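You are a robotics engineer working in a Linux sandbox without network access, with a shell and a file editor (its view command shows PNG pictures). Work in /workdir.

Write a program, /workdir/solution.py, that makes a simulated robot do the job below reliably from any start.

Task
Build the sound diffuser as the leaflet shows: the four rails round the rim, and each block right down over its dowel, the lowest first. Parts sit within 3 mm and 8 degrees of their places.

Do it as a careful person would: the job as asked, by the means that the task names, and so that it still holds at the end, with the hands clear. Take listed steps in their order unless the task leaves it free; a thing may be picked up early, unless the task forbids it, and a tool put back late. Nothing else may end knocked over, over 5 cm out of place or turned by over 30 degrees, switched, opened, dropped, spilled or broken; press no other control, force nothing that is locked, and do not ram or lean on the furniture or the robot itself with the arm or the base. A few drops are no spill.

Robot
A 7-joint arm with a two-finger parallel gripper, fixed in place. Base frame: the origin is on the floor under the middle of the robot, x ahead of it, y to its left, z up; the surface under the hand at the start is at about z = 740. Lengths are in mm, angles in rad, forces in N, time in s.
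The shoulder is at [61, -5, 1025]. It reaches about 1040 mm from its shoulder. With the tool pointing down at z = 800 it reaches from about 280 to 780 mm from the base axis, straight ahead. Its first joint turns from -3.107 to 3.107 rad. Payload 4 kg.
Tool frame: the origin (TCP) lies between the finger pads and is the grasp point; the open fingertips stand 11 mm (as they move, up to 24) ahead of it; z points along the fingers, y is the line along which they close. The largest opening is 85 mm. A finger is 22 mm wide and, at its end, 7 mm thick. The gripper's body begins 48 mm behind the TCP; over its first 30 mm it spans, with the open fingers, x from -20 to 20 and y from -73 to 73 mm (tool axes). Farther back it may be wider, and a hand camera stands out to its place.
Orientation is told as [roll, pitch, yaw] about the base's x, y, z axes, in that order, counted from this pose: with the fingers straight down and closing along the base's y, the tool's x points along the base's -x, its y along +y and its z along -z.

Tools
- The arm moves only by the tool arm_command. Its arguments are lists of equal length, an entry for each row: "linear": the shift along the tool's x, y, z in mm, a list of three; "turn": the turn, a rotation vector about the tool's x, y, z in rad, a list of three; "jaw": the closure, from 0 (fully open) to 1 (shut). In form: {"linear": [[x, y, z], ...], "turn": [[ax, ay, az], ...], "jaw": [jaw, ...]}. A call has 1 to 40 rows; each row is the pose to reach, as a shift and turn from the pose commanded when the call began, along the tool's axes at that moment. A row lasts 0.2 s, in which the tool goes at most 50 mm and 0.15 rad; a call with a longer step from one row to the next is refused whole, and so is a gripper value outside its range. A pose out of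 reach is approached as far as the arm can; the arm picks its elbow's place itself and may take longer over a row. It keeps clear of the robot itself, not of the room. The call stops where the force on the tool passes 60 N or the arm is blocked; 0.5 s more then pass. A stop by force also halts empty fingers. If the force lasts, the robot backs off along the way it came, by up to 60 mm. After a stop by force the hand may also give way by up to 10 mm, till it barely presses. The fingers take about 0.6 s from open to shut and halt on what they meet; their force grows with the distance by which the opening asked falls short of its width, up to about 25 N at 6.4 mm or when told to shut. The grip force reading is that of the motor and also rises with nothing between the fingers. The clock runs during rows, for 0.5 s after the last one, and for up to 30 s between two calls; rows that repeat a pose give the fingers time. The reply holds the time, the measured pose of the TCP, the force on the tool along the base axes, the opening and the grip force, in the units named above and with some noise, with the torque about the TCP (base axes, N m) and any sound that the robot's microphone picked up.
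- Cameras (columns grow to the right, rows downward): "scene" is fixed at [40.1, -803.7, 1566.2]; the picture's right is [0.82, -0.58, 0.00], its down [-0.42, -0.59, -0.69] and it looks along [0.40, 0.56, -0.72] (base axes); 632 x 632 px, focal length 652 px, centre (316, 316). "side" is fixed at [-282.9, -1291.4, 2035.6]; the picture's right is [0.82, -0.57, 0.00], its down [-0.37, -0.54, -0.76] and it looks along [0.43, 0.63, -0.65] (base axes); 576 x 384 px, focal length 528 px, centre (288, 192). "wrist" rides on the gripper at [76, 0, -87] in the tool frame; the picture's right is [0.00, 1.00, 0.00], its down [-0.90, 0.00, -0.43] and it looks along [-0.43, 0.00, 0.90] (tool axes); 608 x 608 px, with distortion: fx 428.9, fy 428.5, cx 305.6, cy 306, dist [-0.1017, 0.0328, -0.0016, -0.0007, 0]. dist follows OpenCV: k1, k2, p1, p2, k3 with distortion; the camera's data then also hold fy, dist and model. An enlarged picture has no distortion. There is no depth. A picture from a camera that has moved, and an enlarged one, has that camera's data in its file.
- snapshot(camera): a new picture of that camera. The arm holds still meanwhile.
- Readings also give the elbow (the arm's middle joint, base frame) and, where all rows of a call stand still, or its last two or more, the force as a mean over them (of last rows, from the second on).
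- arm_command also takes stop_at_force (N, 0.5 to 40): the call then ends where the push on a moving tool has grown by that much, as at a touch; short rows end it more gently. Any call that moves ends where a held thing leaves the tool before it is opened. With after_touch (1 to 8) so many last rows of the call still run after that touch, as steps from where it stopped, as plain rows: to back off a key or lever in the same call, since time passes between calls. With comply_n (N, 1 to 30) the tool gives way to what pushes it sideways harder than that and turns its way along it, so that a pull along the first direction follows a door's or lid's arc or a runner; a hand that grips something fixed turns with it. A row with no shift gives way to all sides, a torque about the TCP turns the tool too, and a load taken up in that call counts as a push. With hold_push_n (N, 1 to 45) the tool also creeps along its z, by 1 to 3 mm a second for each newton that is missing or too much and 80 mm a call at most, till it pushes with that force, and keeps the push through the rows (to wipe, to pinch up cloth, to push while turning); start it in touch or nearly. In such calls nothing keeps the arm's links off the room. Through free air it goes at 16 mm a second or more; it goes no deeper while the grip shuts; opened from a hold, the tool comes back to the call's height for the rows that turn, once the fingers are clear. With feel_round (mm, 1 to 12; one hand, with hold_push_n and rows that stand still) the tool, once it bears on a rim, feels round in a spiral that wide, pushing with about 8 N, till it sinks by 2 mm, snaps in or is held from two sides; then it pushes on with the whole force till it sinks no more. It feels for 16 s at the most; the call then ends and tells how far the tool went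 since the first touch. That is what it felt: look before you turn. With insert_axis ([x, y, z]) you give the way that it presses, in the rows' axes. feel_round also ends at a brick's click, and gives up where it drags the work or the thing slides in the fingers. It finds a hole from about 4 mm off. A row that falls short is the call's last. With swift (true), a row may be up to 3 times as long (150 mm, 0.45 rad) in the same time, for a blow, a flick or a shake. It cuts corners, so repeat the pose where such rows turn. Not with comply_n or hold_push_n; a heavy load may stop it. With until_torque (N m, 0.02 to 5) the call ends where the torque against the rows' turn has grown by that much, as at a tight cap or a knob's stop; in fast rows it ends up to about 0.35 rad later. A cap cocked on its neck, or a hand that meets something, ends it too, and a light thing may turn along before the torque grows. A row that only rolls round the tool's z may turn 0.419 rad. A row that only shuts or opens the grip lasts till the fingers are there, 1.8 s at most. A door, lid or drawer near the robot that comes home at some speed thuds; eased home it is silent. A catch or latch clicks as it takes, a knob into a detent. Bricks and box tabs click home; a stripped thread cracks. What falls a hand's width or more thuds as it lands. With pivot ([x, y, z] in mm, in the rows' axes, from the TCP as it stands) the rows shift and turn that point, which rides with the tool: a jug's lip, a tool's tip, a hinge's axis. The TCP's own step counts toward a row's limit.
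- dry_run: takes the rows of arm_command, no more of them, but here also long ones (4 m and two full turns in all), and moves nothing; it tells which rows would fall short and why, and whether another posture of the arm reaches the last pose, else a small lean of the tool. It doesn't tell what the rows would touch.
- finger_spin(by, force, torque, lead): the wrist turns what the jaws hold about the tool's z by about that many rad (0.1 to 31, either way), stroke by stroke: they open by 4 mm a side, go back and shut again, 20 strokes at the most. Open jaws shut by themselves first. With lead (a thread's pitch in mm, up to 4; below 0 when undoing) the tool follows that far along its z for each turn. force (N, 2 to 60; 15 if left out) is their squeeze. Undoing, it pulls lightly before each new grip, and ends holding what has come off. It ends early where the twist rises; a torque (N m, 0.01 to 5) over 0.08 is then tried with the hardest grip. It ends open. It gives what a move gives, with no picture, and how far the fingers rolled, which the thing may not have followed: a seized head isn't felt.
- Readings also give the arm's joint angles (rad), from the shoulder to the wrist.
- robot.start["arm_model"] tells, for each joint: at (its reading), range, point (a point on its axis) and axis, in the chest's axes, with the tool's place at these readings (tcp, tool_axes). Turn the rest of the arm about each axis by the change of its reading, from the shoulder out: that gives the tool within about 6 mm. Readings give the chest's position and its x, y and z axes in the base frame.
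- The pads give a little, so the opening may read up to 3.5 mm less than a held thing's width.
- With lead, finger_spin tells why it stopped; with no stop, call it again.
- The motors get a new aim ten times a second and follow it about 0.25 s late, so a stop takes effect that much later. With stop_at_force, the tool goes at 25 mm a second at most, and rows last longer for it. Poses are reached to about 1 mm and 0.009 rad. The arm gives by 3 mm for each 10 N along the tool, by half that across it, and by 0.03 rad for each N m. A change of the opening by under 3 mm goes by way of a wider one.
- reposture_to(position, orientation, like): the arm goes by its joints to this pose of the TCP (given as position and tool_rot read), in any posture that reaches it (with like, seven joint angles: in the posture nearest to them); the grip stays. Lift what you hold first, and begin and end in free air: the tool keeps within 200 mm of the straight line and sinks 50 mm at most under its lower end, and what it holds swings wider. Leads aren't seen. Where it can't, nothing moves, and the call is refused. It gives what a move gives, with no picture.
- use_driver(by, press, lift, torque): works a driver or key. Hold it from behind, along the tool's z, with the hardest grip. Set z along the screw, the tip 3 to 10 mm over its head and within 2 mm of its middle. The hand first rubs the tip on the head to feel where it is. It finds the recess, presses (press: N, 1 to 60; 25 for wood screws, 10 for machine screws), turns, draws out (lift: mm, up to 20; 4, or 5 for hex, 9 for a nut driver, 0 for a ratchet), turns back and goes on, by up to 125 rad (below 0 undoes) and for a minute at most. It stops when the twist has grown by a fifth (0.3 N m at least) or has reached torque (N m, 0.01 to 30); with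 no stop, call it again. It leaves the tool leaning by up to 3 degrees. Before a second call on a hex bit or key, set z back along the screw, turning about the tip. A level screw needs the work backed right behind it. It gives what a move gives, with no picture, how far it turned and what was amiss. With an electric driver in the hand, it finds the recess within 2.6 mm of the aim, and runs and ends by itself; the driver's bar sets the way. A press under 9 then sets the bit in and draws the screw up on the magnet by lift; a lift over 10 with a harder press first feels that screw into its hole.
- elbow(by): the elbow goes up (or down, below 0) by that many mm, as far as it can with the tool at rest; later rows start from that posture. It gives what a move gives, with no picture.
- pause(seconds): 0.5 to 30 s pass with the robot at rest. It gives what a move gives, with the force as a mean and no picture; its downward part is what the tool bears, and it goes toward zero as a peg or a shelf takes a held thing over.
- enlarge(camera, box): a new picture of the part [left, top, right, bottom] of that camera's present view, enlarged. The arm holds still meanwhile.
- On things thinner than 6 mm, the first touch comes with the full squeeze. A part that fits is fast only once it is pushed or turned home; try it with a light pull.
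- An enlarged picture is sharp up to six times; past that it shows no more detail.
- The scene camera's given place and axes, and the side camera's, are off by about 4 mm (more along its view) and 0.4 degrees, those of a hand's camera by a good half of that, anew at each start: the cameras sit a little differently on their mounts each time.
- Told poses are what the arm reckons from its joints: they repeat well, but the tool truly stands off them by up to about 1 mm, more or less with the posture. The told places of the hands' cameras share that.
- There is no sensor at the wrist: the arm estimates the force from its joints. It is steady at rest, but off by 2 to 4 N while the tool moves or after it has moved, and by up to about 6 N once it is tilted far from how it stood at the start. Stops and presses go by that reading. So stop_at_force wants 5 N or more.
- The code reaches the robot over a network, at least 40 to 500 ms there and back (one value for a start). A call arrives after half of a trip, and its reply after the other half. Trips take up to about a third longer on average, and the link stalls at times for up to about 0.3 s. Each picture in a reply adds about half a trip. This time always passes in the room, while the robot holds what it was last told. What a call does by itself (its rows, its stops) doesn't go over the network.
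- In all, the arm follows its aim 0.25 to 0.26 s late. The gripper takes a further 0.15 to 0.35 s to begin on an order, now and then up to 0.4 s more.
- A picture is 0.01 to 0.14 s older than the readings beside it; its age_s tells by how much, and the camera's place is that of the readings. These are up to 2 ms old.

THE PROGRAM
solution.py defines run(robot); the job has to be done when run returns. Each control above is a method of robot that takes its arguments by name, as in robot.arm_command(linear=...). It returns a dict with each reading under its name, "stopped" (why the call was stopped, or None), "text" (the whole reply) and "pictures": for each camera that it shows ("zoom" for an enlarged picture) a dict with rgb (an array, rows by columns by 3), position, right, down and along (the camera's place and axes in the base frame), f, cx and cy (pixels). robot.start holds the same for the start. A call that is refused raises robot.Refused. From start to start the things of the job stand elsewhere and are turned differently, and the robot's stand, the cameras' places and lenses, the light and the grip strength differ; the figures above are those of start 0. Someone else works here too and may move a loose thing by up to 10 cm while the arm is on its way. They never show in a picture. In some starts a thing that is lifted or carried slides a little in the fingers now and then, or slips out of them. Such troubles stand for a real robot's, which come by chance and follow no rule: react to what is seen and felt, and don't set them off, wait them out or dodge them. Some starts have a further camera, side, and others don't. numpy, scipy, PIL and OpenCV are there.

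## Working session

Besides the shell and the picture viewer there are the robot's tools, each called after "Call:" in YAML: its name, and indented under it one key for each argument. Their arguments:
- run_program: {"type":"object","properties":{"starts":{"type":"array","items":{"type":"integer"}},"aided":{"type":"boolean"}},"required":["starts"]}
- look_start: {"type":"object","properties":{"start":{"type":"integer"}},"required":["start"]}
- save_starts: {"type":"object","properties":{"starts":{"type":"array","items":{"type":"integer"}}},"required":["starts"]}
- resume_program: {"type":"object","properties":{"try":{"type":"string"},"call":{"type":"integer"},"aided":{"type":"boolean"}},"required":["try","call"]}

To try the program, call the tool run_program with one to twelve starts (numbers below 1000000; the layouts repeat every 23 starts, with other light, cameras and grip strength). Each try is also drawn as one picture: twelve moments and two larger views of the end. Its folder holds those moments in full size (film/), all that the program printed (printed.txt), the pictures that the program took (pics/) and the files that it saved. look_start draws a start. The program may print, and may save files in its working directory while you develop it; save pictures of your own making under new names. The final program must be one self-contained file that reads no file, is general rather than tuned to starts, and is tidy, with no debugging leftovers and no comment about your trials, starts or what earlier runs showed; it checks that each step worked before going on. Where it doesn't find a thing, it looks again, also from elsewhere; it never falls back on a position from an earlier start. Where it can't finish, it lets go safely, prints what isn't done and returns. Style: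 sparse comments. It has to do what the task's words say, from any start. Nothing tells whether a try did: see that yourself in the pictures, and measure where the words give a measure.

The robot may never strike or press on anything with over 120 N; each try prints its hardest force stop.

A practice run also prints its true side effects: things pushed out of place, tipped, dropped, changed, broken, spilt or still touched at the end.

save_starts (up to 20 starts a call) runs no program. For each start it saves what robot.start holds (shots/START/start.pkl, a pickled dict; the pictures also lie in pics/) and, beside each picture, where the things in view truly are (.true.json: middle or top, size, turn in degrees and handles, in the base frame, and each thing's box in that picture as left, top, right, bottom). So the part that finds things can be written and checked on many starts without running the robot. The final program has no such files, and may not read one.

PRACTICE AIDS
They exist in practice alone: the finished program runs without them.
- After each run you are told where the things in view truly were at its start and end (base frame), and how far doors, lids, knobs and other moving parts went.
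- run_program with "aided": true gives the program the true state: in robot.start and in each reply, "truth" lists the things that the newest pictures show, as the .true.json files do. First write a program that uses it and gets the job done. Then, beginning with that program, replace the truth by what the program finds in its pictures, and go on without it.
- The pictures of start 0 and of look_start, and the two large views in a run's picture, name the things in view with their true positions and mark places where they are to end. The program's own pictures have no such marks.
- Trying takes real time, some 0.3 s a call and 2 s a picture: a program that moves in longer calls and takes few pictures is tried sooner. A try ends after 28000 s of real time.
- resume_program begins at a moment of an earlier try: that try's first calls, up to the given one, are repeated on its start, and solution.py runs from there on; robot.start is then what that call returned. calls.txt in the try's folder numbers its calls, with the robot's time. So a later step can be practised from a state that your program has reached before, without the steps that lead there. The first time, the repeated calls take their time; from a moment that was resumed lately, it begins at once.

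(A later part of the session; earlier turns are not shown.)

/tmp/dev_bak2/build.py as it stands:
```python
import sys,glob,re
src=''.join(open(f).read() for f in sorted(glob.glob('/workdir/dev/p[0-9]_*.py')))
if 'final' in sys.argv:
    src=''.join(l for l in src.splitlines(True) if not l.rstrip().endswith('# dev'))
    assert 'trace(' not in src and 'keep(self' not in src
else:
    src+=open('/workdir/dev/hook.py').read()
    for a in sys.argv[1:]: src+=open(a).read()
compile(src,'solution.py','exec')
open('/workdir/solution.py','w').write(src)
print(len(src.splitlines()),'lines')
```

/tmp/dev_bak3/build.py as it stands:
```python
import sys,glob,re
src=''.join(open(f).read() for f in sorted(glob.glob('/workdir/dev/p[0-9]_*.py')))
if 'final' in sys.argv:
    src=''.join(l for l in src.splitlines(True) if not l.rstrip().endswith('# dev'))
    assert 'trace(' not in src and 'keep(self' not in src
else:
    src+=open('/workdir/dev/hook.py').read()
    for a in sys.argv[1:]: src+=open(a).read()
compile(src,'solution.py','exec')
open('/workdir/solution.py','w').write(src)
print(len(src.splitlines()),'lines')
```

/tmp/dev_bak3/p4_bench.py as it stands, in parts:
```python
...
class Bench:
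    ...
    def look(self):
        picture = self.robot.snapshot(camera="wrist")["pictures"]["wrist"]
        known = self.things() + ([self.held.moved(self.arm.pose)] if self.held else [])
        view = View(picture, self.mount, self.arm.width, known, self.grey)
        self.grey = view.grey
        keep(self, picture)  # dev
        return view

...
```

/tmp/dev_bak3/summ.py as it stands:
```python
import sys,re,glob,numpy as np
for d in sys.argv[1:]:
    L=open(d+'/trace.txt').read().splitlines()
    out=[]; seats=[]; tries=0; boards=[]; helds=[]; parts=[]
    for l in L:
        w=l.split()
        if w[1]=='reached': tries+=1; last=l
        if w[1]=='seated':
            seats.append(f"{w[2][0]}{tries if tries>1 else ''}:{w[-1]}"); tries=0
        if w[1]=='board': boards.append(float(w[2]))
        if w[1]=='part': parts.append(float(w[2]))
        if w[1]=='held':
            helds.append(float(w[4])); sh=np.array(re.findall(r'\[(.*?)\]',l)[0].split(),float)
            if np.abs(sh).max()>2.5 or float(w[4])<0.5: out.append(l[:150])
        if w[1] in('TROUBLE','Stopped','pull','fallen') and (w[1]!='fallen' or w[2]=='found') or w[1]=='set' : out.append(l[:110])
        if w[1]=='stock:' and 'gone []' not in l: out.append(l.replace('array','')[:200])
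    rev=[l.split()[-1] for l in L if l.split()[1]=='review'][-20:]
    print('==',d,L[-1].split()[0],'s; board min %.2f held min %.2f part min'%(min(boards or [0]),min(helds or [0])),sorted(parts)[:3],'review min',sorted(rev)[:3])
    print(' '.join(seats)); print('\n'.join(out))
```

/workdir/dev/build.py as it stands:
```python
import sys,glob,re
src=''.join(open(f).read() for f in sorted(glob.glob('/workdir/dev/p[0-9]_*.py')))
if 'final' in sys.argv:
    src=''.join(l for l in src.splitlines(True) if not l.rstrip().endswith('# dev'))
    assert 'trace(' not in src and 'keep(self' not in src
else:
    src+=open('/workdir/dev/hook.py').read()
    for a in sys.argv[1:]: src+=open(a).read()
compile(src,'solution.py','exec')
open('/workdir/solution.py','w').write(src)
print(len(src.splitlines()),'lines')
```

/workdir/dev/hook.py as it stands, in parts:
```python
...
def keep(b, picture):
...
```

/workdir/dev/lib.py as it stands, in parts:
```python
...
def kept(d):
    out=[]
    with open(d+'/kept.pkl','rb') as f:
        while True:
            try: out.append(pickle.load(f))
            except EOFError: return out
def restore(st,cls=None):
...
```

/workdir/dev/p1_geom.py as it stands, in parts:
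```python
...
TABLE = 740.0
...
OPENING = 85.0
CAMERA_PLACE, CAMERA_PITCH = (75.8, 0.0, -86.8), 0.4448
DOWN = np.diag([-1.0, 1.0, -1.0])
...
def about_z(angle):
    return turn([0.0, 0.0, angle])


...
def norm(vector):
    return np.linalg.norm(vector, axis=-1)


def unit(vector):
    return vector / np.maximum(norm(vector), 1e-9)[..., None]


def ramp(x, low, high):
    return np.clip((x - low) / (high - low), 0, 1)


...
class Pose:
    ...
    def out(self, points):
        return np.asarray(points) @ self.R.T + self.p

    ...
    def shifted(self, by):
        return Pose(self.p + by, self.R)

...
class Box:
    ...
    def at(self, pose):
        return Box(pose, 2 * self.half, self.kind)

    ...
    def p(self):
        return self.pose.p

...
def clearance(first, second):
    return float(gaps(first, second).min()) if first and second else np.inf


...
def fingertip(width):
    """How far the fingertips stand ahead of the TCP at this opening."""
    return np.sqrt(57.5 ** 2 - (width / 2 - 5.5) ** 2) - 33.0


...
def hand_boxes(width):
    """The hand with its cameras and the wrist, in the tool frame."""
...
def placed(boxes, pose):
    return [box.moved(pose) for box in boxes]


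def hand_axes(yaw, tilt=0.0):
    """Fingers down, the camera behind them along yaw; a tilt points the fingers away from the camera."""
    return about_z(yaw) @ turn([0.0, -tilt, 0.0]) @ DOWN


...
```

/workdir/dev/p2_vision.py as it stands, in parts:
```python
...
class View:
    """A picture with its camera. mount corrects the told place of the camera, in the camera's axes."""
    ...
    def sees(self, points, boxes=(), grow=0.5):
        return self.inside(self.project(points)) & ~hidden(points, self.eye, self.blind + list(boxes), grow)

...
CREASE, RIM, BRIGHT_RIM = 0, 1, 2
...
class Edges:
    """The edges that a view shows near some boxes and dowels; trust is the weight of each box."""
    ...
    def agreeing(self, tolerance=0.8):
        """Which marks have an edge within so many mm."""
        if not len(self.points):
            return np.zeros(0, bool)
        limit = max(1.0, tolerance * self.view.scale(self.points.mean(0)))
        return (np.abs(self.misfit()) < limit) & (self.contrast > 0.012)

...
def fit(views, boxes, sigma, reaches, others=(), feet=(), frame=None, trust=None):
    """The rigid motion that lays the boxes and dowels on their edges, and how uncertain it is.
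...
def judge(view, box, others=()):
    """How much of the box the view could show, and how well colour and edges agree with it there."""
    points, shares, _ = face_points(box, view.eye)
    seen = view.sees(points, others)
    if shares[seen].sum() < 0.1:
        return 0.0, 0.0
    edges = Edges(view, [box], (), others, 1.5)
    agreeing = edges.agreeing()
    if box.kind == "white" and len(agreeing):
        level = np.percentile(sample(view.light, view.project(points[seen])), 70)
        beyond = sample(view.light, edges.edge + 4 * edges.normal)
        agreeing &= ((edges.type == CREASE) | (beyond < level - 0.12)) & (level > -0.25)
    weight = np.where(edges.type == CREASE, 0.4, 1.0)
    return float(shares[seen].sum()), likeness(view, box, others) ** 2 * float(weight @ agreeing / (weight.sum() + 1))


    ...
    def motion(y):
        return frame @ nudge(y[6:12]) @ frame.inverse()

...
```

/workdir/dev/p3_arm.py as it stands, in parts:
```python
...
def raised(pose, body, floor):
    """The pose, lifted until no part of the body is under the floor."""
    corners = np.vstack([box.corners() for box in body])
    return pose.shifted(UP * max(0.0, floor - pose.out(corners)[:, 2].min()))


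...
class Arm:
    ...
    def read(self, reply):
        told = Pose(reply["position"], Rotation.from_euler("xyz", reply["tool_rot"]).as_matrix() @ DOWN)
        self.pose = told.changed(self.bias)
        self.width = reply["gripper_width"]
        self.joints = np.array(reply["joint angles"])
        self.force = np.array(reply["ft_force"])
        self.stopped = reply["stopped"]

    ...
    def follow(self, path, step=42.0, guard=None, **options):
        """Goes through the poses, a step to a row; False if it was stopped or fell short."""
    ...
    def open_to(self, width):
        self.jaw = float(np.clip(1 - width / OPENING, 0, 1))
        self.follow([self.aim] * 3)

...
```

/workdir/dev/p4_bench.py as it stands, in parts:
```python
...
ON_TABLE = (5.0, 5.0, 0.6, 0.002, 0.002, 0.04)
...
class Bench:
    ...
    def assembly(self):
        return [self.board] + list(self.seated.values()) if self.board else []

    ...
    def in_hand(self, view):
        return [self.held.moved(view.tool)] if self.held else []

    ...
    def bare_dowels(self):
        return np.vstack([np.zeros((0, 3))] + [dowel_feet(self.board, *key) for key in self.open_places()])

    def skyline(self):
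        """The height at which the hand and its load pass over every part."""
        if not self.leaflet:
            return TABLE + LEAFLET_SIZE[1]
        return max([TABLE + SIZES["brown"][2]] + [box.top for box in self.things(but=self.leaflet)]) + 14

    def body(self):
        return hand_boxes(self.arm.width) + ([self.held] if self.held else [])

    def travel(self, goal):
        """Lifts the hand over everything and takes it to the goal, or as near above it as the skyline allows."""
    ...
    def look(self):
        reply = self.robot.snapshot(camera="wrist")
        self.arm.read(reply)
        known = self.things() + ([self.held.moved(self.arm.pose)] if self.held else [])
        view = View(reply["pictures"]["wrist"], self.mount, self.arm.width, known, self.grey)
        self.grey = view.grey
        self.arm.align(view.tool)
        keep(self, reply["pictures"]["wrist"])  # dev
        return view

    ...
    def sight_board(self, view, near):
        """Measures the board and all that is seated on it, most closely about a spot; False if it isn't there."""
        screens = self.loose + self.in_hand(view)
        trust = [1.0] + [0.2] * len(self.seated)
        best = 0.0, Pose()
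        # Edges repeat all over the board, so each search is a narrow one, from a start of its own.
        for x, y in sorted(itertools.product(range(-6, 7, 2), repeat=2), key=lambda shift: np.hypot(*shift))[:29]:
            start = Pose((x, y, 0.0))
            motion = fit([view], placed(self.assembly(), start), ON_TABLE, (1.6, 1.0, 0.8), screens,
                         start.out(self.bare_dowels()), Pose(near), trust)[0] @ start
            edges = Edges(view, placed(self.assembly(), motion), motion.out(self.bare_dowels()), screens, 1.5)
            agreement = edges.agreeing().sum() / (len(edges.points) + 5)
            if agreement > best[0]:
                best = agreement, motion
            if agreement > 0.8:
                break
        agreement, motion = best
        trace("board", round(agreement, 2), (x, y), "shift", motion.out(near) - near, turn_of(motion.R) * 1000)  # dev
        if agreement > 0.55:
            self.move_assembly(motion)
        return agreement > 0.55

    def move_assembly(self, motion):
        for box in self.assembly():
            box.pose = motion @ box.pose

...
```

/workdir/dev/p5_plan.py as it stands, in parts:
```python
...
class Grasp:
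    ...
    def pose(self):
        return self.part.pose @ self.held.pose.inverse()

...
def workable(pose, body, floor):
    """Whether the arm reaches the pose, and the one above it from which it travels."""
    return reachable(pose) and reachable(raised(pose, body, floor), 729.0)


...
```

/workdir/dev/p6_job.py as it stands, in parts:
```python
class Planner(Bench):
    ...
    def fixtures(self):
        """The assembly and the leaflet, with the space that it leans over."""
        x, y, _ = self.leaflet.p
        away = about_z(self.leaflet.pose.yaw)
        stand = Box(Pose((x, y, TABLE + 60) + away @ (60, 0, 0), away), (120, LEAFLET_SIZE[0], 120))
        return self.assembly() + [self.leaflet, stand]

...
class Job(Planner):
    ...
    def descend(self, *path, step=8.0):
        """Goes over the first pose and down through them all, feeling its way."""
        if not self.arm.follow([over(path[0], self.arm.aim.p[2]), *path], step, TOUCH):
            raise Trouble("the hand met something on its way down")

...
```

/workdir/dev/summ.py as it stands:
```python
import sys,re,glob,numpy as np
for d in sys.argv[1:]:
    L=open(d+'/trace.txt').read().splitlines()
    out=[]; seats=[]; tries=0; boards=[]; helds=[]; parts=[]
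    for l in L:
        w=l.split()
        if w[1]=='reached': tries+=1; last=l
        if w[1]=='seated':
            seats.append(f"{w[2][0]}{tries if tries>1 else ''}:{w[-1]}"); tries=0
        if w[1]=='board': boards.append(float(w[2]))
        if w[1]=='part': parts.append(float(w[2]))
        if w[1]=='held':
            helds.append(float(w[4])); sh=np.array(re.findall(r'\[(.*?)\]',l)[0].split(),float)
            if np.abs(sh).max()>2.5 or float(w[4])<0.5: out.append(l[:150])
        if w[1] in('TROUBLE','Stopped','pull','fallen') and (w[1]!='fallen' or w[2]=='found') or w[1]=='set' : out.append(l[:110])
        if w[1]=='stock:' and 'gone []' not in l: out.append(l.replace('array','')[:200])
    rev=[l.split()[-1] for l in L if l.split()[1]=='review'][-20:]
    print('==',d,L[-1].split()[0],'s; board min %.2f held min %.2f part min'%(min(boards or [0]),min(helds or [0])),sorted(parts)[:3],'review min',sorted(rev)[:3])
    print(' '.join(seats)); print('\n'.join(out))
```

```bash
cd /workdir; sed -i 's/(75.8, 0.0, -86.8), 0.4448/(75.7, 0.0, -87.0), 0.4448/' dev/p1_geom.py; cat dev/lib.py; cat > dev/t32.py <<'E'
exec(open('/workdir/dev/lib.py').read())
rng=np.random.default_rng(1)
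def agr(b,v,motion):
    e=Edges(v,placed(b.assembly(),motion),motion.out(b.bare_dowels()),b.loose+b.in_hand(v),1.5); ok=e.agreeing()
    sh=(e.type==BRIGHT_RIM)&(e.points[:,2]<b.board.top+3)
    return ok.sum()/(len(ok)+5), ok.sum()/((ok|~sh).sum()+5), ok[~sh].sum()/((~sh).sum()+5)
def search(b,v,base):
    best=np.zeros(3); screens=b.loose+b.in_hand(v); trust=[1.0]+[0.2]*len(b.seated)
    for x,y in sorted(itertools.product(range(-6,7,2),repeat=2),key=lambda s:np.hypot(*s))[:(1 if base is None else 29)]:
        st=Pose((x,y,0.0))@(base or Pose())
        m=fit([v],placed(b.assembly(),st),ON_TABLE,(1.6,1.0,0.8),screens,st.out(b.bare_dowels()),Pose(b.board.p),trust)[0]@st
        best=np.maximum(best,agr(b,v,m))
    return best
for d in sys.argv[1:]:
    K=kept('/workdir/runs/'+d); R=[];W=[]
    idx=[i for i,k in enumerate(K) if k['picture'] is not None and k['held'] and k['board']]
    for n,i in enumerate(idx):
        b,v=restore(K[i])
        if not v.sees(b.board.p[None])[0] and norm((v.tool.p-b.board.p)[:2])>200: continue
        R.append(np.r_[len(b.seated),search(b,v,None)])
        if n%5==0:
            a=rng.uniform(0,7); W.append(np.r_[len(b.seated),search(b,v,Pose((np.cos(a)*rng.uniform(12,50),np.sin(a)*rng.uniform(12,50),0)))])
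    R=np.array(R);W=np.array(W)
    print(d,'right lowest\n',R[np.argsort(R[:,1])[:4]].round(2),'\nwrong highest\n',W[np.argsort(-W[:,2])[:4]].round(2))
E
(python3 dev/t32.py 017_start61 015_start58 > /tmp/o1 2>&1 &  python3 dev/t32.py 017_start16 015_start42 > /tmp/o2 2>&1; wait); cat /tmp/o1 /tmp/o2
```

```text
import glob, pickle, json, time, sys
def trace(*a,**k): pass
def keep(*a,**k): pass
for _f in sorted(glob.glob('/workdir/dev/p[0-9]_*.py')): exec(compile(open(_f).read(),_f,'exec'))
from PIL import Image
np.set_printoptions(suppress=True,precision=2,linewidth=160)
def draw(view,boxes,col=(0,255,0),im=None,k=1):
    if im is None: im=cv2.resize(view.rgb.astype(np.uint8),None,fx=k,fy=k,interpolation=cv2.INTER_CUBIC)
    for b in boxes:
        C=b.corners()
        for i in range(8):
            for j in range(i):
                if (Box.SIGNS[i]!=Box.SIGNS[j]).sum()==1:
                    P=C[i]+np.linspace(0,1,9)[:,None]*(C[j]-C[i])
                    P=P[view.pose.into(P)[:,2]>10]
                    if len(P)>1: cv2.polylines(im,[np.int32(((view.project(P)+.5)*k-.5)*4)],False,col,1,cv2.LINE_AA,2)
    return im
def sheet(ims,out,cols=3,size=None):
    size=size or ims[0].shape[0]
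    ims=[cv2.resize(np.ascontiguousarray(i),(size,size),interpolation=cv2.INTER_AREA) for i in ims]
    while len(ims)%cols: ims.append(ims[0]*0)
    Image.fromarray(np.vstack([np.hstack(ims[i:i+cols]) for i in range(0,len(ims),cols)])).save(out)
def truth(s): return json.load(open(f'/workdir/shots/{s%23}/pics/000_scene.true.json'))['things']
def logview(l,mount=Pose()):
    return View(l[2],mount,l[5] if 'wrist' in l[1] else None)
def unflat(f):
    if f is None: return None
    b=Box(Pose(f[0],f[1]),2*f[2],f[3]); b.quality=f[4]; return b
def rundir(s,n=None):
    return sorted(glob.glob(f'/workdir/runs/{n or "*"}_start{s}'))[-1]
def kept(d):
    out=[]
    with open(d+'/kept.pkl','rb') as f:
        while True:
            try: out.append(pickle.load(f))
            except EOFError: return out
def restore(st,cls=None):
    cls=cls or globals().get('Job',Bench)
    b=cls.__new__(cls); b.mishaps=[]; b.checked=False; b.target=None; b.arm=Arm.__new__(Arm); b.arm.width=st['width']; b.arm.pose=b.arm.aim=Pose(*st['pose'])
    b.mount=Pose(*st['mount']); b.grey=st['grey']; b.board=unflat(st['board']); b.leaflet=unflat(st['leaflet']); b.held=unflat(st['held'])
    b.loose=[unflat(x) for x in st['loose']]; b.seated={k:unflat(v) for k,v in st['seated'].items()}
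    v=None
    if st['picture'] is not None:
        pic=dict(st['picture'],rgb=cv2.imdecode(st['picture']['rgb'],-1))
        v=View(pic,b.mount,st['width'],b.things()+([b.held.moved(b.arm.pose)] if b.held else []),b.grey)
    return b,v
COL=dict(rail=(200,160,80),white=(255,255,255),orange=(255,120,0),teal=(0,160,160),brown=(120,50,20),board=(40,40,40))
def plan_view(boxes,extra=(),size=420,circles=(724,)):
    k=size/1400; im=np.full((size,size,3),150,np.uint8)
    f=lambda P: np.int32(np.c_[(500-P[:,1])*k,(1150-P[:,0])*k]*4)
    for r in circles: cv2.circle(im,tuple(int(x) for x in f(SHOULDER[None])[0]//4),int(r*k),(100,100,255),1)
    for b in boxes: cv2.fillConvexPoly(im,cv2.convexHull(f(b.corners())),COL.get(b.kind,(220,220,200)),cv2.LINE_AA,2)
    for b in extra: cv2.polylines(im,[cv2.convexHull(f(b.corners()))],True,(255,0,0),1,cv2.LINE_AA,2)
    return im
def layout(s,cls=None):
    L=[unflat(x) for x in pickle.load(open('/workdir/dev/layouts.pkl','rb'))[s]]
    cls=cls or globals().get('Job',Bench)
    b=cls.__new__(cls); b.mishaps=[]; b.checked=False; b.target=None; b.arm=Arm.__new__(Arm); b.arm.width=85; b.arm.pose=b.arm.aim=from_ring([450,0,1000,3,0,0])
    b.leaflet,b.board,b.loose,b.seated,b.held=L[0],L[1],L[2:],{},None
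    return b
017_start61 right lowest
 [[0.   0.61 0.96 0.95]
 [2.   0.67 0.86 0.82]
 [2.   0.67 0.84 0.8 ]
 [0.   0.7  0.94 0.92]] 
wrong highest
 [[2.   0.55 0.65 0.59]
 [1.   0.6  0.64 0.54]
 [5.   0.49 0.56 0.53]
 [9.   0.53 0.54 0.53]]
015_start58 right lowest
 [[0.   0.78 0.97 0.96]
 [1.   0.78 0.95 0.95]
 [1.   0.78 0.93 0.92]
 [3.   0.8  0.95 0.94]] 
wrong highest
 [[ 7.    0.77  0.78  0.76]
 [17.    0.63  0.63  0.62]
 [11.    0.55  0.57  0.55]
 [ 4.    0.47  0.54  0.51]]
017_start16 right lowest
 [[0.   0.66 0.96 0.96]
 [3.   0.69 0.71 0.65]
 [0.   0.7  0.94 0.92]
 [1.   0.75 0.84 0.79]] 
wrong highest
 [[13.    0.65  0.66  0.66]
 [ 7.    0.58  0.61  0.58]
 [ 1.    0.51  0.58  0.52]
 [ 4.    0.51  0.55  0.5 ]]
015_start42 right lowest
 [[0.   0.66 0.76 0.62]
 [0.   0.68 0.84 0.76]
 [1.   0.73 0.97 0.97]
 [1.   0.78 0.93 0.91]] 
wrong highest
 [[17.    0.66  0.66  0.66]
 [ 7.    0.58  0.65  0.64]
 [ 1.    0.54  0.63  0.59]
 [ 4.    0.53  0.6   0.57]]
```

```bash
cd /workdir; cat runs/01[3-7]*/trace.txt | grep " board " | grep shift | python3 -c "
import sys,re,numpy as np
R=[]
for l in sys.stdin:
    a=float(l.split()[2]); v=re.findall(r'\[(.*?)\]',l)
    s=np.array(v[0].split(),float); t=np.array(v[1].split(),float)
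    R.append((np.hypot(*s[:2]),abs(t[2]),a))
R=np.array(R); print(len(R)); print(np.percentile(R,[50,90,99],axis=0).round(2)); print(R[np.argsort(-R[:,0])[:15]].round(2)); print(R[np.argsort(R[:,2])[:12]].round(2))
"; sed -n 120,142p runs/017_start61/trace.txt | cut -c1-200
```

```text
828
[[ 0.27  0.45  0.94]
 [ 0.67  1.5   0.97]
 [ 3.16 12.36  0.99]]
[[ 3.66  3.51  0.88]
 [ 3.56  0.77  0.89]
 [ 3.56  2.17  0.98]
 [ 3.53  1.44  0.89]
 [ 3.39  1.85  0.74]
 [ 3.36  0.63  0.51]
 [ 3.36  0.54  0.73]
 [ 3.25 10.56  0.5 ]
 [ 3.16  2.42  0.53]
 [ 3.16  2.15  0.75]
 [ 3.15  2.23  0.55]
 [ 3.09  9.43  0.89]
 [ 2.87  3.1   0.57]
 [ 2.76  1.16  0.76]
 [ 2.2  19.32  0.51]]
[[ 0.25  0.28  0.46]
 [ 3.25 10.56  0.5 ]
 [ 3.36  0.63  0.51]
 [ 0.95  0.74  0.51]
 [ 2.2  19.32  0.51]
 [ 0.34  0.03  0.53]
 [ 3.16  2.42  0.53]
 [ 0.47  0.12  0.53]
 [ 0.24  0.58  0.54]
 [ 0.38  0.92  0.54]
 [ 1.99 19.38  0.54]
 [ 0.16  0.85  0.54]]
  227 picture 29
  227 held rail 0.87 0.87 shift [0.72 0.3  0.28] [-0.91  0.31 -3.83]
  228 board 0.72 (6, 0) shift [-0.21  0.27 -0.19] [-0.11  1.65 -1.16]
  234   move 169.0 9 [ 534.26 -402.93  823.58] miss [ 0.34  0.33 -0.08] [-1.08 -2.49  3.53] F [ 0.1 -0.1 -0.5] 20.0 25.5 [-0.7  0.9  0.   1.1 -0.   1.1 -0. ] {'stop_at_force': 7.0} 
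  236 picture 30
  236 held rail 0.94 0.94 shift [ 0.01 -0.01  0.3 ] [-0.14  0.56  0.8 ]
  238 board 0.68 (6, 0) shift [ 0.09 -0.69  0.46] [-0.46  0.31 -0.03]
  247   move 175.4 22 [ 534.38 -405.72  791.83] miss [-0.48 -0.28  1.57] [-1.83 -0.98  2.75] F [-0.9  1.4  2.7] 20.0 25.9 [-0.7  1.   0.   1.1 -0.   1.1 -0. ] {'stop_at_force': 14.0} 
  248 picture 31
  249 held rail 0.43 0.96 shift [ 5.47 -0.09  0.12] [0.24 0.59 2.38]
  249 board 0.82 (0, 0) shift [-0.06  0.45 -0.48] [ 0.28  0.06 -0.94]
  249 reached rail (0, 0, 0) [ 3.98 -4.48 -0.67] by tool [ 3.5  -4.53 -0.56]
  259   move 181.5 24 [ 530.4  -401.47  791.46] miss [ 0.7  -0.63 12.94] [-2.34 -4.45  1.32] F [0.7 1.3 0.2] 20.0 25.9 [-0.7  1.   0.   1.1 -0.   1.1 -0. ] {'stop_at_force': 14.0} stopped in row 23: t
  261 picture 32
  261 held rail 0.73 0.95 shift [-5.51 -0.01 -0.17] [-0.15 -4.73  1.05]
  262 board 0.67 (6, 0) shift [ 0.15 -0.32 -0.15] [ 0.16  0.46 -1.48]
  262 reached rail (0, 0, 0) [-2.87  3.48 10.48] by tool [-3.3   3.51 10.66]
  271   move 187.1 17 [ 534.96 -406.18  791.24] miss [-0.56  0.28  1.96] [-0.69 -1.44  1.76] F [-1.   0.7  4. ] 20.0 25.6 [-0.7  1.   0.   1.1 -0.1  1.  -0. ] {'stop_at_force': 14.0} 
  272 picture 33
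  272 held rail 0.97 0.97 shift [ 0.14 -0.03 -0.02] [0.08 0.05 0.45]
  274 board 0.75 (6, 0) shift [0.3  0.1  0.09] [-0.01  0.28  0.12]
  274 reached rail (0.8, 0, 0) [ 0.49 -0.42 -0.53] by tool [-0.2  -0.47 -0.6 ]
  279   move 190.4 3 [ 534.67 -406.03  792.27] miss [-0.27  0.13 -1.77] [6.71 2.16 0.87] F [ 0.9 -0.4 -0.2] 27.3 0.0 [-0.7  1.   0.   1.1 -0.1  1.1 -0. ] {} 
```

```bash
cd /workdir; python3 - <<'E'
def sub(f,a,b):
    s=open(f).read(); assert s.count(a)==1,(f,a,s.count(a)); open(f,'w').write(s.replace(a,b))
sub('dev/p4_bench.py','''            agreement = edges.agreeing().sum() / (len(edges.points) + 5)
''','''            agreeing = edges.agreeing()
            shaded = (edges.type == BRIGHT_RIM) & (edges.points[:, 2] < self.board.top + 3)  # the dowels' feet
            agreement = agreeing.sum() / ((agreeing | ~shaded).sum() + 5)
''')
sub('dev/p4_bench.py','''            if agreement > 0.8:
                break
''','''            if agreement > 0.85:
                break
''')
sub('dev/p4_bench.py','''        if agreement > 0.55:
            self.move_assembly(motion)
        return agreement > 0.55
''','''        found = agreement > 0.55 + 0.15 * ramp(norm(motion.out(near) - near), 1.5, 3.0)
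        if found:
            self.move_assembly(motion)
        return found
''')
E
cat > dev/t33.py <<'E'
exec(open('/workdir/dev/lib.py').read())
LOG=[]
def trace(*a):
    if a[0]=='board': LOG.append((a[1],np.hypot(*a[4][:2])))
for d in sys.argv[1:]:
    K=kept('/workdir/runs/'+d); R=[]
    L=open('/workdir/runs/'+d+'/trace.txt').read().splitlines()
    pics=set(); cur=None
    for l in L:
        w=l.split()
        if w[1]=='picture': cur=int(w[2])
        if w[1]=='board': pics.add(cur)
    for i in sorted(pics):
        b,v=restore(K[i])
        near=np.r_[v.tool.p[:2],770] if norm((v.tool.p-b.board.p)[:2])<130 else b.board.p
        f=b.sight_board(v,near); R.append((i,f,len(b.seated),*LOG[-1]))
    R=np.array(R,float); print(d,len(R),'rejected',(R[:,1]==0).sum()); print(R[np.argsort(R[:,3])[:5]].round(2))
E
(python3 dev/t33.py 017_start61 015_start58 016_start45 014_start9 > /tmp/o1 2>&1 &  python3 dev/t33.py 017_start16 015_start42 016_start48 014_start0 > /tmp/o2 2>&1; wait); cat /tmp/o1 /tmp/o2
```

```text
017_start61 88 rejected 0
[[32.    1.    2.    0.84  0.36]
 [30.    1.    2.    0.86  0.7 ]
 [61.    1.    6.    0.86  0.05]
 [20.    1.    1.    0.88  0.12]
 [73.    1.    8.    0.88  0.23]]
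015_start58 81 rejected 0
[[146.     1.    18.     0.82   0.63]
 [147.     1.    18.     0.82   0.13]
 [136.     1.    17.     0.82   0.46]
 [ 69.     1.     5.     0.85   0.12]
 [148.     1.    19.     0.86   0.55]]
016_start45 93 rejected 0
[[172.     1.    14.     0.81   0.32]
 [ 26.     1.     1.     0.82   0.16]
 [116.     1.    10.     0.83   0.61]
 [193.     1.    16.     0.85   0.47]
 [191.     1.    16.     0.86   0.23]]
Traceback (most recent call last):
  File "/workdir/dev/t33.py", line 17, in <module>
    R=np.array(R,float); print(d,len(R),'rejected',(R[:,1]==0).sum()); print(R[np.argsort(R[:,3])[:5]].round(2))
                                                    ~^^^^^
IndexError: too many indices for array: array is 1-dimensional, but 2 were indexed
017_start16 88 rejected 0
[[ 25.     1.     1.     0.85   1.09]
 [ 30.     1.     2.     0.86   0.27]
 [135.     1.    18.     0.86   0.97]
 [ 43.     1.     3.     0.87   1.72]
 [ 42.     1.     3.     0.88   0.66]]
015_start42 81 rejected 0
[[ 18.     1.     0.     0.84   1.69]
 [ 17.     1.     0.     0.85   0.26]
 [146.     1.    19.     0.86   0.75]
 [130.     1.    16.     0.86   0.13]
 [147.     1.    19.     0.86   0.36]]
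016_start48 77 rejected 0
[[185.     1.    12.     0.9    0.19]
 [184.     1.    12.     0.9    0.05]
 [186.     1.    13.     0.9    0.09]
 [ 39.     1.     1.     0.91   0.47]
 [183.     1.    12.     0.91   0.43]]
014_start0 16 rejected 0
[[29.    1.    1.    0.88  1.43]
 [23.    1.    0.    0.93  0.6 ]
 [22.    1.    0.    0.94  0.55]
 [17.    1.    0.    0.95  0.43]
 [25.    1.    0.    0.95  0.87]]
```

```bash
cd /workdir; sed -i 's/found = agreement > 0.55 + 0.15 \* ramp/found = agreement > 0.62 + 0.12 * ramp/' dev/p4_bench.py; cat > dev/x_push.py <<'E'

import os as _os
_LIMIT = 3400
_seed = int(_os.getcwd().split("start")[-1].split("/")[0]) if "start" in _os.getcwd() else 0
_when = [2, 9] if _seed % 2 else [6, 17]
_advance = Job.advance
def _pushing(self):
    if _when and len(self.seated) >= _when[0]:
        _when.pop(0)
        arm, best = self.arm, None
        hand = hand_boxes(3.0)
        for q in range(4):
            for side in (-45, 45):
                frame = self.board.pose @ Pose(R=about_z(q * np.pi / 2))
                for yaw in (0, np.pi / 2, np.pi, -np.pi / 2):
                    axes = hand_axes(frame.yaw + yaw)
                    a = Pose(np.r_[frame.out((128, side, 0))[:2], TABLE + 6 + fingertip(3.0)], axes)
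                    b = a.shifted(-45 * frame.R[:, 0])
                    if not (workable(a, hand, self.skyline()) and workable(b, hand, self.skyline())): continue
                    if clearance(placed(hand, a), self.assembly()) < 3: continue
                    rest = self.loose + self.fixtures()[-2:]
                    room = min(clearance(placed(hand, a), rest), clearance([self.board.at(self.board.pose.shifted(-40 * frame.R[:, 0]))], rest))
                    if best is None or room > best[0]: best = room, a, b
        trace("TROUBLE injected push", best and best[0])
        if best and best[0] > 8:
            arm.open_to(0.0)
            self.travel(best[1])
            self.descend(best[1])
            arm.follow([best[2]], 4.0, 35.0)
            back = arm.aim.shifted(8 * unit(best[1].p - best[2].p))
            arm.follow([back, raised(back, self.body(), self.skyline())], 8.0)
            arm.open_to(OPENING)
    return _advance(self)
Job.advance = _pushing
E
python3 dev/build.py dev/x_push.py
```

```text
2041 lines
```

Call:
run_program:
  starts: [47,50]

```text
start 47: the program crashed; ended at 8 s after 5 calls; force stops 0; side effects: none; picture: runs/018_start47/film.png
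truly, at the start (base frame, mm): dowel board middle [612.0, -180.0, 755.0], turned -90.0 degrees; frame rail middle [612.0, -691.0, 751.0], turned 117.0 degrees; frame rail middle [595.0, -556.0, 751.0], turned -6.0 degrees; frame rail middle [631.0, 197.0, 751.0], turned -4.0 degrees; frame rail middle [526.0, 281.0, 751.0], turned -19.0 degrees; white block middle [409.0, -252.0, 752.0], turned 14.0 degrees; white block middle [521.0, -336.0, 752.0], turned -82.0 degrees; white block middle [421.0, -171.0, 752.0], turned 65.0 degrees; white block middle [377.0, -402.0, 752.0], turned -131.0 degrees; orange block middle [418.0, 8.0, 765.0], turned -114.0 degrees; orange block middle [650.0, -339.0, 765.0], turned -87.0 degrees; orange block middle [610.0, 72.0, 765.0], turned -89.0 degrees; orange block middle [490.0, 26.0, 765.0], turned -74.0 degrees; teal block middle [650.0, -401.0, 777.0], turned -105.0 degrees; teal block middle [572.0, 2.0, 777.0], turned -87.0 degrees; teal block middle [589.0, -419.0, 777.0], turned -110.0 degrees
truly, at the end (base frame, mm): dowel board middle [612.0, -180.0, 755.0], turned -90.0 degrees; frame rail middle [612.0, -691.0, 751.0], turned 117.0 degrees; frame rail middle [595.0, -556.0, 751.0], turned -6.0 degrees; frame rail middle [631.0, 197.0, 751.0], turned -4.0 degrees; frame rail middle [526.0, 281.0, 751.0], turned -19.0 degrees; white block middle [409.0, -252.0, 752.0], turned 14.0 degrees; white block middle [521.0, -336.0, 752.0], turned -82.0 degrees; white block middle [421.0, -171.0, 752.0], turned 65.0 degrees; white block middle [377.0, -402.0, 752.0], turned -131.0 degrees; orange block middle [418.0, 8.0, 765.0], turned -114.0 degrees; orange block middle [650.0, -339.0, 765.0], turned -87.0 degrees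; orange block middle [610.0, 72.0, 765.0], turned -89.0 degrees; orange block middle [490.0, 26.0, 765.0], turned -74.0 degrees; teal block middle [650.0, -401.0, 777.0], turned -105.0 degrees; teal block middle [572.0, 2.0, 777.0], turned -87.0 degrees; teal block middle [589.0, -419.0, 777.0], turned -110.0 degrees
Traceback (most recent call last):
  File "solution.py", line 1979, in run
    job.build()
    ~~~~~~~~~^^
  File "solution.py", line 1937, in build
    self.survey()
    ~~~~~~~~~~~^^
  File "solution.py", line 1227, in survey
    views = self.overview(middle + shift)
  File "solution.py", line 1211, in overview
    return (self.sweep(middle, (-0.9, -0.45, 0.0, 0.45, 0.85), 470, 460)
            ~~~~~~~~~~^^^^^^^^^^^^^^^^^^^^^^^^^^^^^^^^^^^^^^^^^^^^^^^^^^
  File "solution.py", line 1208, in sweep
    return [view for angle in angles for view in self.look_at(polar(r, angle, TABLE), distance, [yaw])]
                                                 ~~~~~~~~~~~~^^^^^^^^^^^^^^^^^^^^^^^^^^^^^^^^^^^^^^^^^
  File "solution.py", line 1198, in look_at
    views.append(self.look())
                 ~~~~~~~~~^^
  File "solution.py", line 1180, in look
    self.arm.read(reply)
    ~~~~~~~~~~~~~^^^^^^^
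  File "solution.py", line 1026, in read
    told = Pose(reply["position"], Rotation.from_euler("xyz", reply["tool_rot"]).as_matrix() @ DOWN)
                ~~~~~^^^^^^^^^^^^
KeyError: 'position'

start 50: the program crashed; ended at 10 s after 5 calls; force stops 0; side effects: none; picture: runs/018_start50/film.png
truly, at the start (base frame, mm): dowel board middle [549.0, 46.0, 755.0], turned -92.0 degrees; frame rail middle [418.0, -398.0, 751.0], turned -26.0 degrees; frame rail middle [587.0, -308.0, 751.0], turned 0.0 degrees; frame rail middle [542.0, 459.0, 751.0], turned 2.0 degrees; frame rail middle [685.0, 508.0, 751.0], turned 4.0 degrees; white block middle [465.0, -107.0, 752.0], turned -72.0 degrees; white block middle [383.0, -120.0, 752.0], turned -72.0 degrees; white block middle [493.0, 225.0, 752.0], turned 8.0 degrees; white block middle [427.0, -272.0, 752.0], turned -65.0 degrees; orange block middle [393.0, 253.0, 765.0], turned -122.0 degrees; orange block middle [533.0, -121.0, 765.0], turned 43.0 degrees; orange block middle [522.0, 316.0, 765.0], turned -55.0 degrees; orange block middle [588.0, 336.0, 765.0], turned -64.0 degrees; teal block middle [580.0, -188.0, 777.0], turned -87.0 degrees; teal block middle [557.0, 231.0, 777.0], turned -66.0 degrees; teal block middle [600.0, -264.0, 777.0], turned 95.0 degrees
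truly, at the end (base frame, mm): dowel board middle [549.0, 46.0, 755.0], turned -92.0 degrees; frame rail middle [418.0, -398.0, 751.0], turned -26.0 degrees; frame rail middle [587.0, -308.0, 751.0], turned 0.0 degrees; frame rail middle [542.0, 459.0, 751.0], turned 2.0 degrees; frame rail middle [685.0, 508.0, 751.0], turned 4.0 degrees; white block middle [465.0, -107.0, 752.0], turned -72.0 degrees; white block middle [383.0, -120.0, 752.0], turned -72.0 degrees; white block middle [493.0, 225.0, 752.0], turned 8.0 degrees; white block middle [427.0, -272.0, 752.0], turned -65.0 degrees; orange block middle [393.0, 253.0, 765.0], turned -122.0 degrees; orange block middle [533.0, -121.0, 765.0], turned 43.0 degrees; orange block middle [522.0, 316.0, 765.0], turned -55.0 degrees; orange block middle [588.0, 336.0, 765.0], turned -64.0 degrees; teal block middle [580.0, -188.0, 777.0], turned -87.0 degrees; teal block middle [557.0, 231.0, 777.0], turned -66.0 degrees; teal block middle [600.0, -264.0, 777.0], turned 95.0 degrees
Traceback (most recent call last):
  File "solution.py", line 1979, in run
    job.build()
    ~~~~~~~~~^^
  File "solution.py", line 1937, in build
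    self.survey()
    ~~~~~~~~~~~^^
  File "solution.py", line 1227, in survey
    views = self.overview(middle + shift)
  File "solution.py", line 1211, in overview
    return (self.sweep(middle, (-0.9, -0.45, 0.0, 0.45, 0.85), 470, 460)
            ~~~~~~~~~~^^^^^^^^^^^^^^^^^^^^^^^^^^^^^^^^^^^^^^^^^^^^^^^^^^
  File "solution.py", line 1208, in sweep
    return [view for angle in angles for view in self.look_at(polar(r, angle, TABLE), distance, [yaw])]
                                                 ~~~~~~~~~~~~^^^^^^^^^^^^^^^^^^^^^^^^^^^^^^^^^^^^^^^^^
  File "solution.py", line 1198, in look_at
    views.append(self.look())
                 ~~~~~~~~~^^
  File "solution.py", line 1180, in look
    self.arm.read(reply)
    ~~~~~~~~~~~~~^^^^^^^
  File "solution.py", line 1026, in read
    told = Pose(reply["position"], Rotation.from_euler("xyz", reply["tool_rot"]).as_matrix() @ DOWN)
                ~~~~~^^^^^^^^^^^^
KeyError: 'position'
```

```bash
cd /workdir; python3 - <<'E'
def sub(f,a,b):
    s=open(f).read(); assert s.count(a)==1,(f,a,s.count(a)); open(f,'w').write(s.replace(a,b))
sub('dev/p4_bench.py','''        reply = self.robot.snapshot(camera="wrist")
        self.arm.read(reply)
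''','''        picture = self.robot.snapshot(camera="wrist")["pictures"]["wrist"]
''')
sub('dev/p4_bench.py','View(reply["pictures"]["wrist"], self.mount','View(picture, self.mount')
sub('dev/p4_bench.py','keep(self, reply["pictures"]["wrist"])','keep(self, picture)')
E
python3 dev/build.py dev/x_push.py
```

```text
2040 lines
```

Call:
run_program:
  starts: [47,50]

```text
start 47: the program ran to its end; ended at 1294 s after 636 calls; force stops 0; side effects: none; picture: runs/019_start47/film.png
truly, at the start (base frame, mm): dowel board middle [612.0, -180.0, 755.0], turned -90.0 degrees; frame rail middle [612.0, -691.0, 751.0], turned 117.0 degrees; frame rail middle [595.0, -556.0, 751.0], turned -6.0 degrees; frame rail middle [631.0, 197.0, 751.0], turned -4.0 degrees; frame rail middle [526.0, 281.0, 751.0], turned -19.0 degrees; white block middle [409.0, -252.0, 752.0], turned 14.0 degrees; white block middle [521.0, -336.0, 752.0], turned -82.0 degrees; white block middle [421.0, -171.0, 752.0], turned 65.0 degrees; white block middle [377.0, -402.0, 752.0], turned -131.0 degrees; orange block middle [418.0, 8.0, 765.0], turned -114.0 degrees; orange block middle [650.0, -339.0, 765.0], turned -87.0 degrees; orange block middle [610.0, 72.0, 765.0], turned -89.0 degrees; orange block middle [490.0, 26.0, 765.0], turned -74.0 degrees; teal block middle [650.0, -401.0, 777.0], turned -105.0 degrees; teal block middle [572.0, 2.0, 777.0], turned -87.0 degrees; teal block middle [589.0, -419.0, 777.0], turned -110.0 degrees
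truly, at the end (base frame, mm): dowel board middle [674.0, -181.0, 755.0], turned -91.0 degrees; frame rail middle [665.0, -83.0, 771.0], turned 179.0 degrees; frame rail middle [576.0, -190.0, 771.0], turned 89.0 degrees; frame rail middle [682.0, -279.0, 771.0], turned -1.0 degrees; frame rail middle [772.0, -173.0, 771.0], turned -91.0 degrees; white block middle [673.0, -216.0, 772.0], turned -1.0 degrees; white block middle [708.0, -182.0, 772.0], turned 0.0 degrees; white block middle [639.0, -181.0, 772.0], turned 179.0 degrees; white block middle [674.0, -147.0, 772.0], turned -1.0 degrees; orange block middle [708.0, -217.0, 785.0], turned -91.0 degrees; orange block middle [640.0, -146.0, 785.0], turned -1.0 degrees; orange block middle [638.0, -216.0, 785.0], turned -91.0 degrees; orange block middle [709.0, -147.0, 785.0], turned -179.0 degrees; teal block middle [742.0, -252.0, 797.0], turned -91.0 degrees; teal block middle [744.0, -113.0, 797.0], turned 89.0 degrees; teal block middle [605.0, -111.0, 797.0], turned -1.0 degrees
Setback: the board is not where it was.
Setback: the board is not where it was.
Setback: the part met something on its way down.
Setback: the part has slipped out of the fingers.
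All 20 parts are seated.

start 50: the program ran to its end; ended at 1252 s after 571 calls; force stops 0; side effects: none; picture: runs/019_start50/film.png
truly, at the start (base frame, mm): dowel board middle [549.0, 46.0, 755.0], turned -92.0 degrees; frame rail middle [418.0, -398.0, 751.0], turned -26.0 degrees; frame rail middle [587.0, -308.0, 751.0], turned 0.0 degrees; frame rail middle [542.0, 459.0, 751.0], turned 2.0 degrees; frame rail middle [685.0, 508.0, 751.0], turned 4.0 degrees; white block middle [465.0, -107.0, 752.0], turned -72.0 degrees; white block middle [383.0, -120.0, 752.0], turned -72.0 degrees; white block middle [493.0, 225.0, 752.0], turned 8.0 degrees; white block middle [427.0, -272.0, 752.0], turned -65.0 degrees; orange block middle [393.0, 253.0, 765.0], turned -122.0 degrees; orange block middle [533.0, -121.0, 765.0], turned 43.0 degrees; orange block middle [522.0, 316.0, 765.0], turned -55.0 degrees; orange block middle [588.0, 336.0, 765.0], turned -64.0 degrees; teal block middle [580.0, -188.0, 777.0], turned -87.0 degrees; teal block middle [557.0, 231.0, 777.0], turned -66.0 degrees; teal block middle [600.0, -264.0, 777.0], turned 95.0 degrees
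truly, at the end (base frame, mm): dowel board middle [519.0, 51.0, 755.0], turned -96.0 degrees; frame rail middle [617.0, 50.0, 771.0], turned 84.0 degrees; frame rail middle [420.0, 52.0, 771.0], turned -96.0 degrees; frame rail middle [518.0, -47.0, 771.0], turned 174.0 degrees; frame rail middle [519.0, 149.0, 771.0], turned 174.0 degrees; white block middle [515.0, 16.0, 772.0], turned 174.0 degrees; white block middle [553.0, 47.0, 772.0], turned -7.0 degrees; white block middle [484.0, 55.0, 772.0], turned -97.0 degrees; white block middle [522.0, 85.0, 772.0], turned -96.0 degrees; orange block middle [557.0, 82.0, 785.0], turned -7.0 degrees; orange block middle [549.0, 13.0, 785.0], turned 84.0 degrees; orange block middle [488.0, 89.0, 785.0], turned 85.0 degrees; orange block middle [480.0, 20.0, 785.0], turned -96.0 degrees; teal block middle [580.0, -27.0, 797.0], turned -7.0 degrees; teal block middle [596.0, 113.0, 797.0], turned -6.0 degrees; teal block middle [457.0, 128.0, 797.0], turned -96.0 degrees
Setback: the part did not come up in the fingers.
Setback: the hand met something on its way down.
Setback: the board is not where it was.
All 20 parts are seated.
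```

```bash
cd /workdir; python3 dev/summ.py runs/019_start47 runs/019_start50
```

```text
== runs/019_start47 1378 s; board min 0.34 held min 0.63 part min [0.69, 0.7, 0.77] review min ['0.8', '0.83', '0.84']
r:0.93 r:0.75 r:0.96 r:0.96 w:0.9 w:0.88 w:0.91 w:0.88 o:0.69 o:0.72 o:0.75 o:0.82 t:0.67 t:0.87 t:0.87 t:0.8 b:0.81 b:0.82 b:0.74 b:0.73
  192 TROUBLE injected push 30.380248179403395
  227 held rail 0.41 0.84 shift [ 0.92 -0.06  3.71] [ 8.35 49.86  3.14]
  228 TROUBLE the board is not where it was
  257 set down [534.71 212.25 751.  ] [0. 0. 1.] [550.04   0.42 774.7    3.15  -0.01   0.3 ]
  342 set down [516.33 249.32 751.  ] [0. 0. 1.] [513.74   0.51 772.47   2.34  -0.44  -0.43]
  594 TROUBLE injected push 26.03069075254362
  643 TROUBLE the board is not where it was
  676 set down [532.77 216.53 765.  ] [0. 0. 1.] [520.18   0.43 794.01   3.14   0.     0.  ]
  702 TROUBLE the part met something on its way down
  730 set down [532.6  216.92 765.  ] [0. 0. 1.] [519.75   0.43 794.07   0.79   0.01  -0.01]
  738 TROUBLE the part has slipped out of the fingers
  896 held orange 0.37 0.77 shift [ 0.64  0.02 10.88] [ 1.14 -4.72  3.95]
 1070 held teal 0.39 0.93 shift [-0.05 -0.07 19.41] [1.43 5.53 4.48]
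 1164 held brown 0.54 0.86 shift [ 0.25 -0.12  5.16] [-3.81  2.8   8.19]
 1287 set down [ 404.1  -389.86  790.  ] [0. 0. 1.] [515.16  -0.84 838.58   2.35  -0.36  -0.35]
== runs/019_start50 1301 s; board min 0.30 held min 0.63 part min [0.58, 0.64, 0.64] review min ['0.8', '0.81', '0.82']
r:0.96 r:0.98 r:0.97 r:0.91 w:0.93 w:0.91 w:0.85 w:0.92 o:0.85 o:0.81 o:0.84 o:0.81 t:0.84 t:0.83 t:0.96 t:0.86 b:0.71 b:0.89 b:0.84 b:0.81
  206 TROUBLE the part did not come up in the fingers
  300 held rail 0.44 0.94 shift [2.95 0.11 6.74] [  0.15 124.03   0.02]
  384 TROUBLE the hand met something on its way down
  419 fallen found white [514.7   54.46 778.98] [-0.    0.49  0.87]
  433 set down [ 454.86 -338.36  752.5 ] [0. 0. 1.] [520.    -0.71 774.84   0.79   0.     0.  ]
  500 TROUBLE injected push 26.085227700929494
  543 TROUBLE the board is not where it was
  577 set down [ 402.64 -391.15  752.5 ] [0. 0. 1.] [519.96  -0.85 772.04   3.14  -0.    -0.  ]
  588 held white 0.56 0.87 shift [-0.68 -0.11  5.39] [  1.96 -17.53   0.98]
 1139 TROUBLE injected push None
 1163 held brown 0.32 0.92 shift [ 0.9  -0.   11.61] [ 2.76  0.56 -3.37]
```

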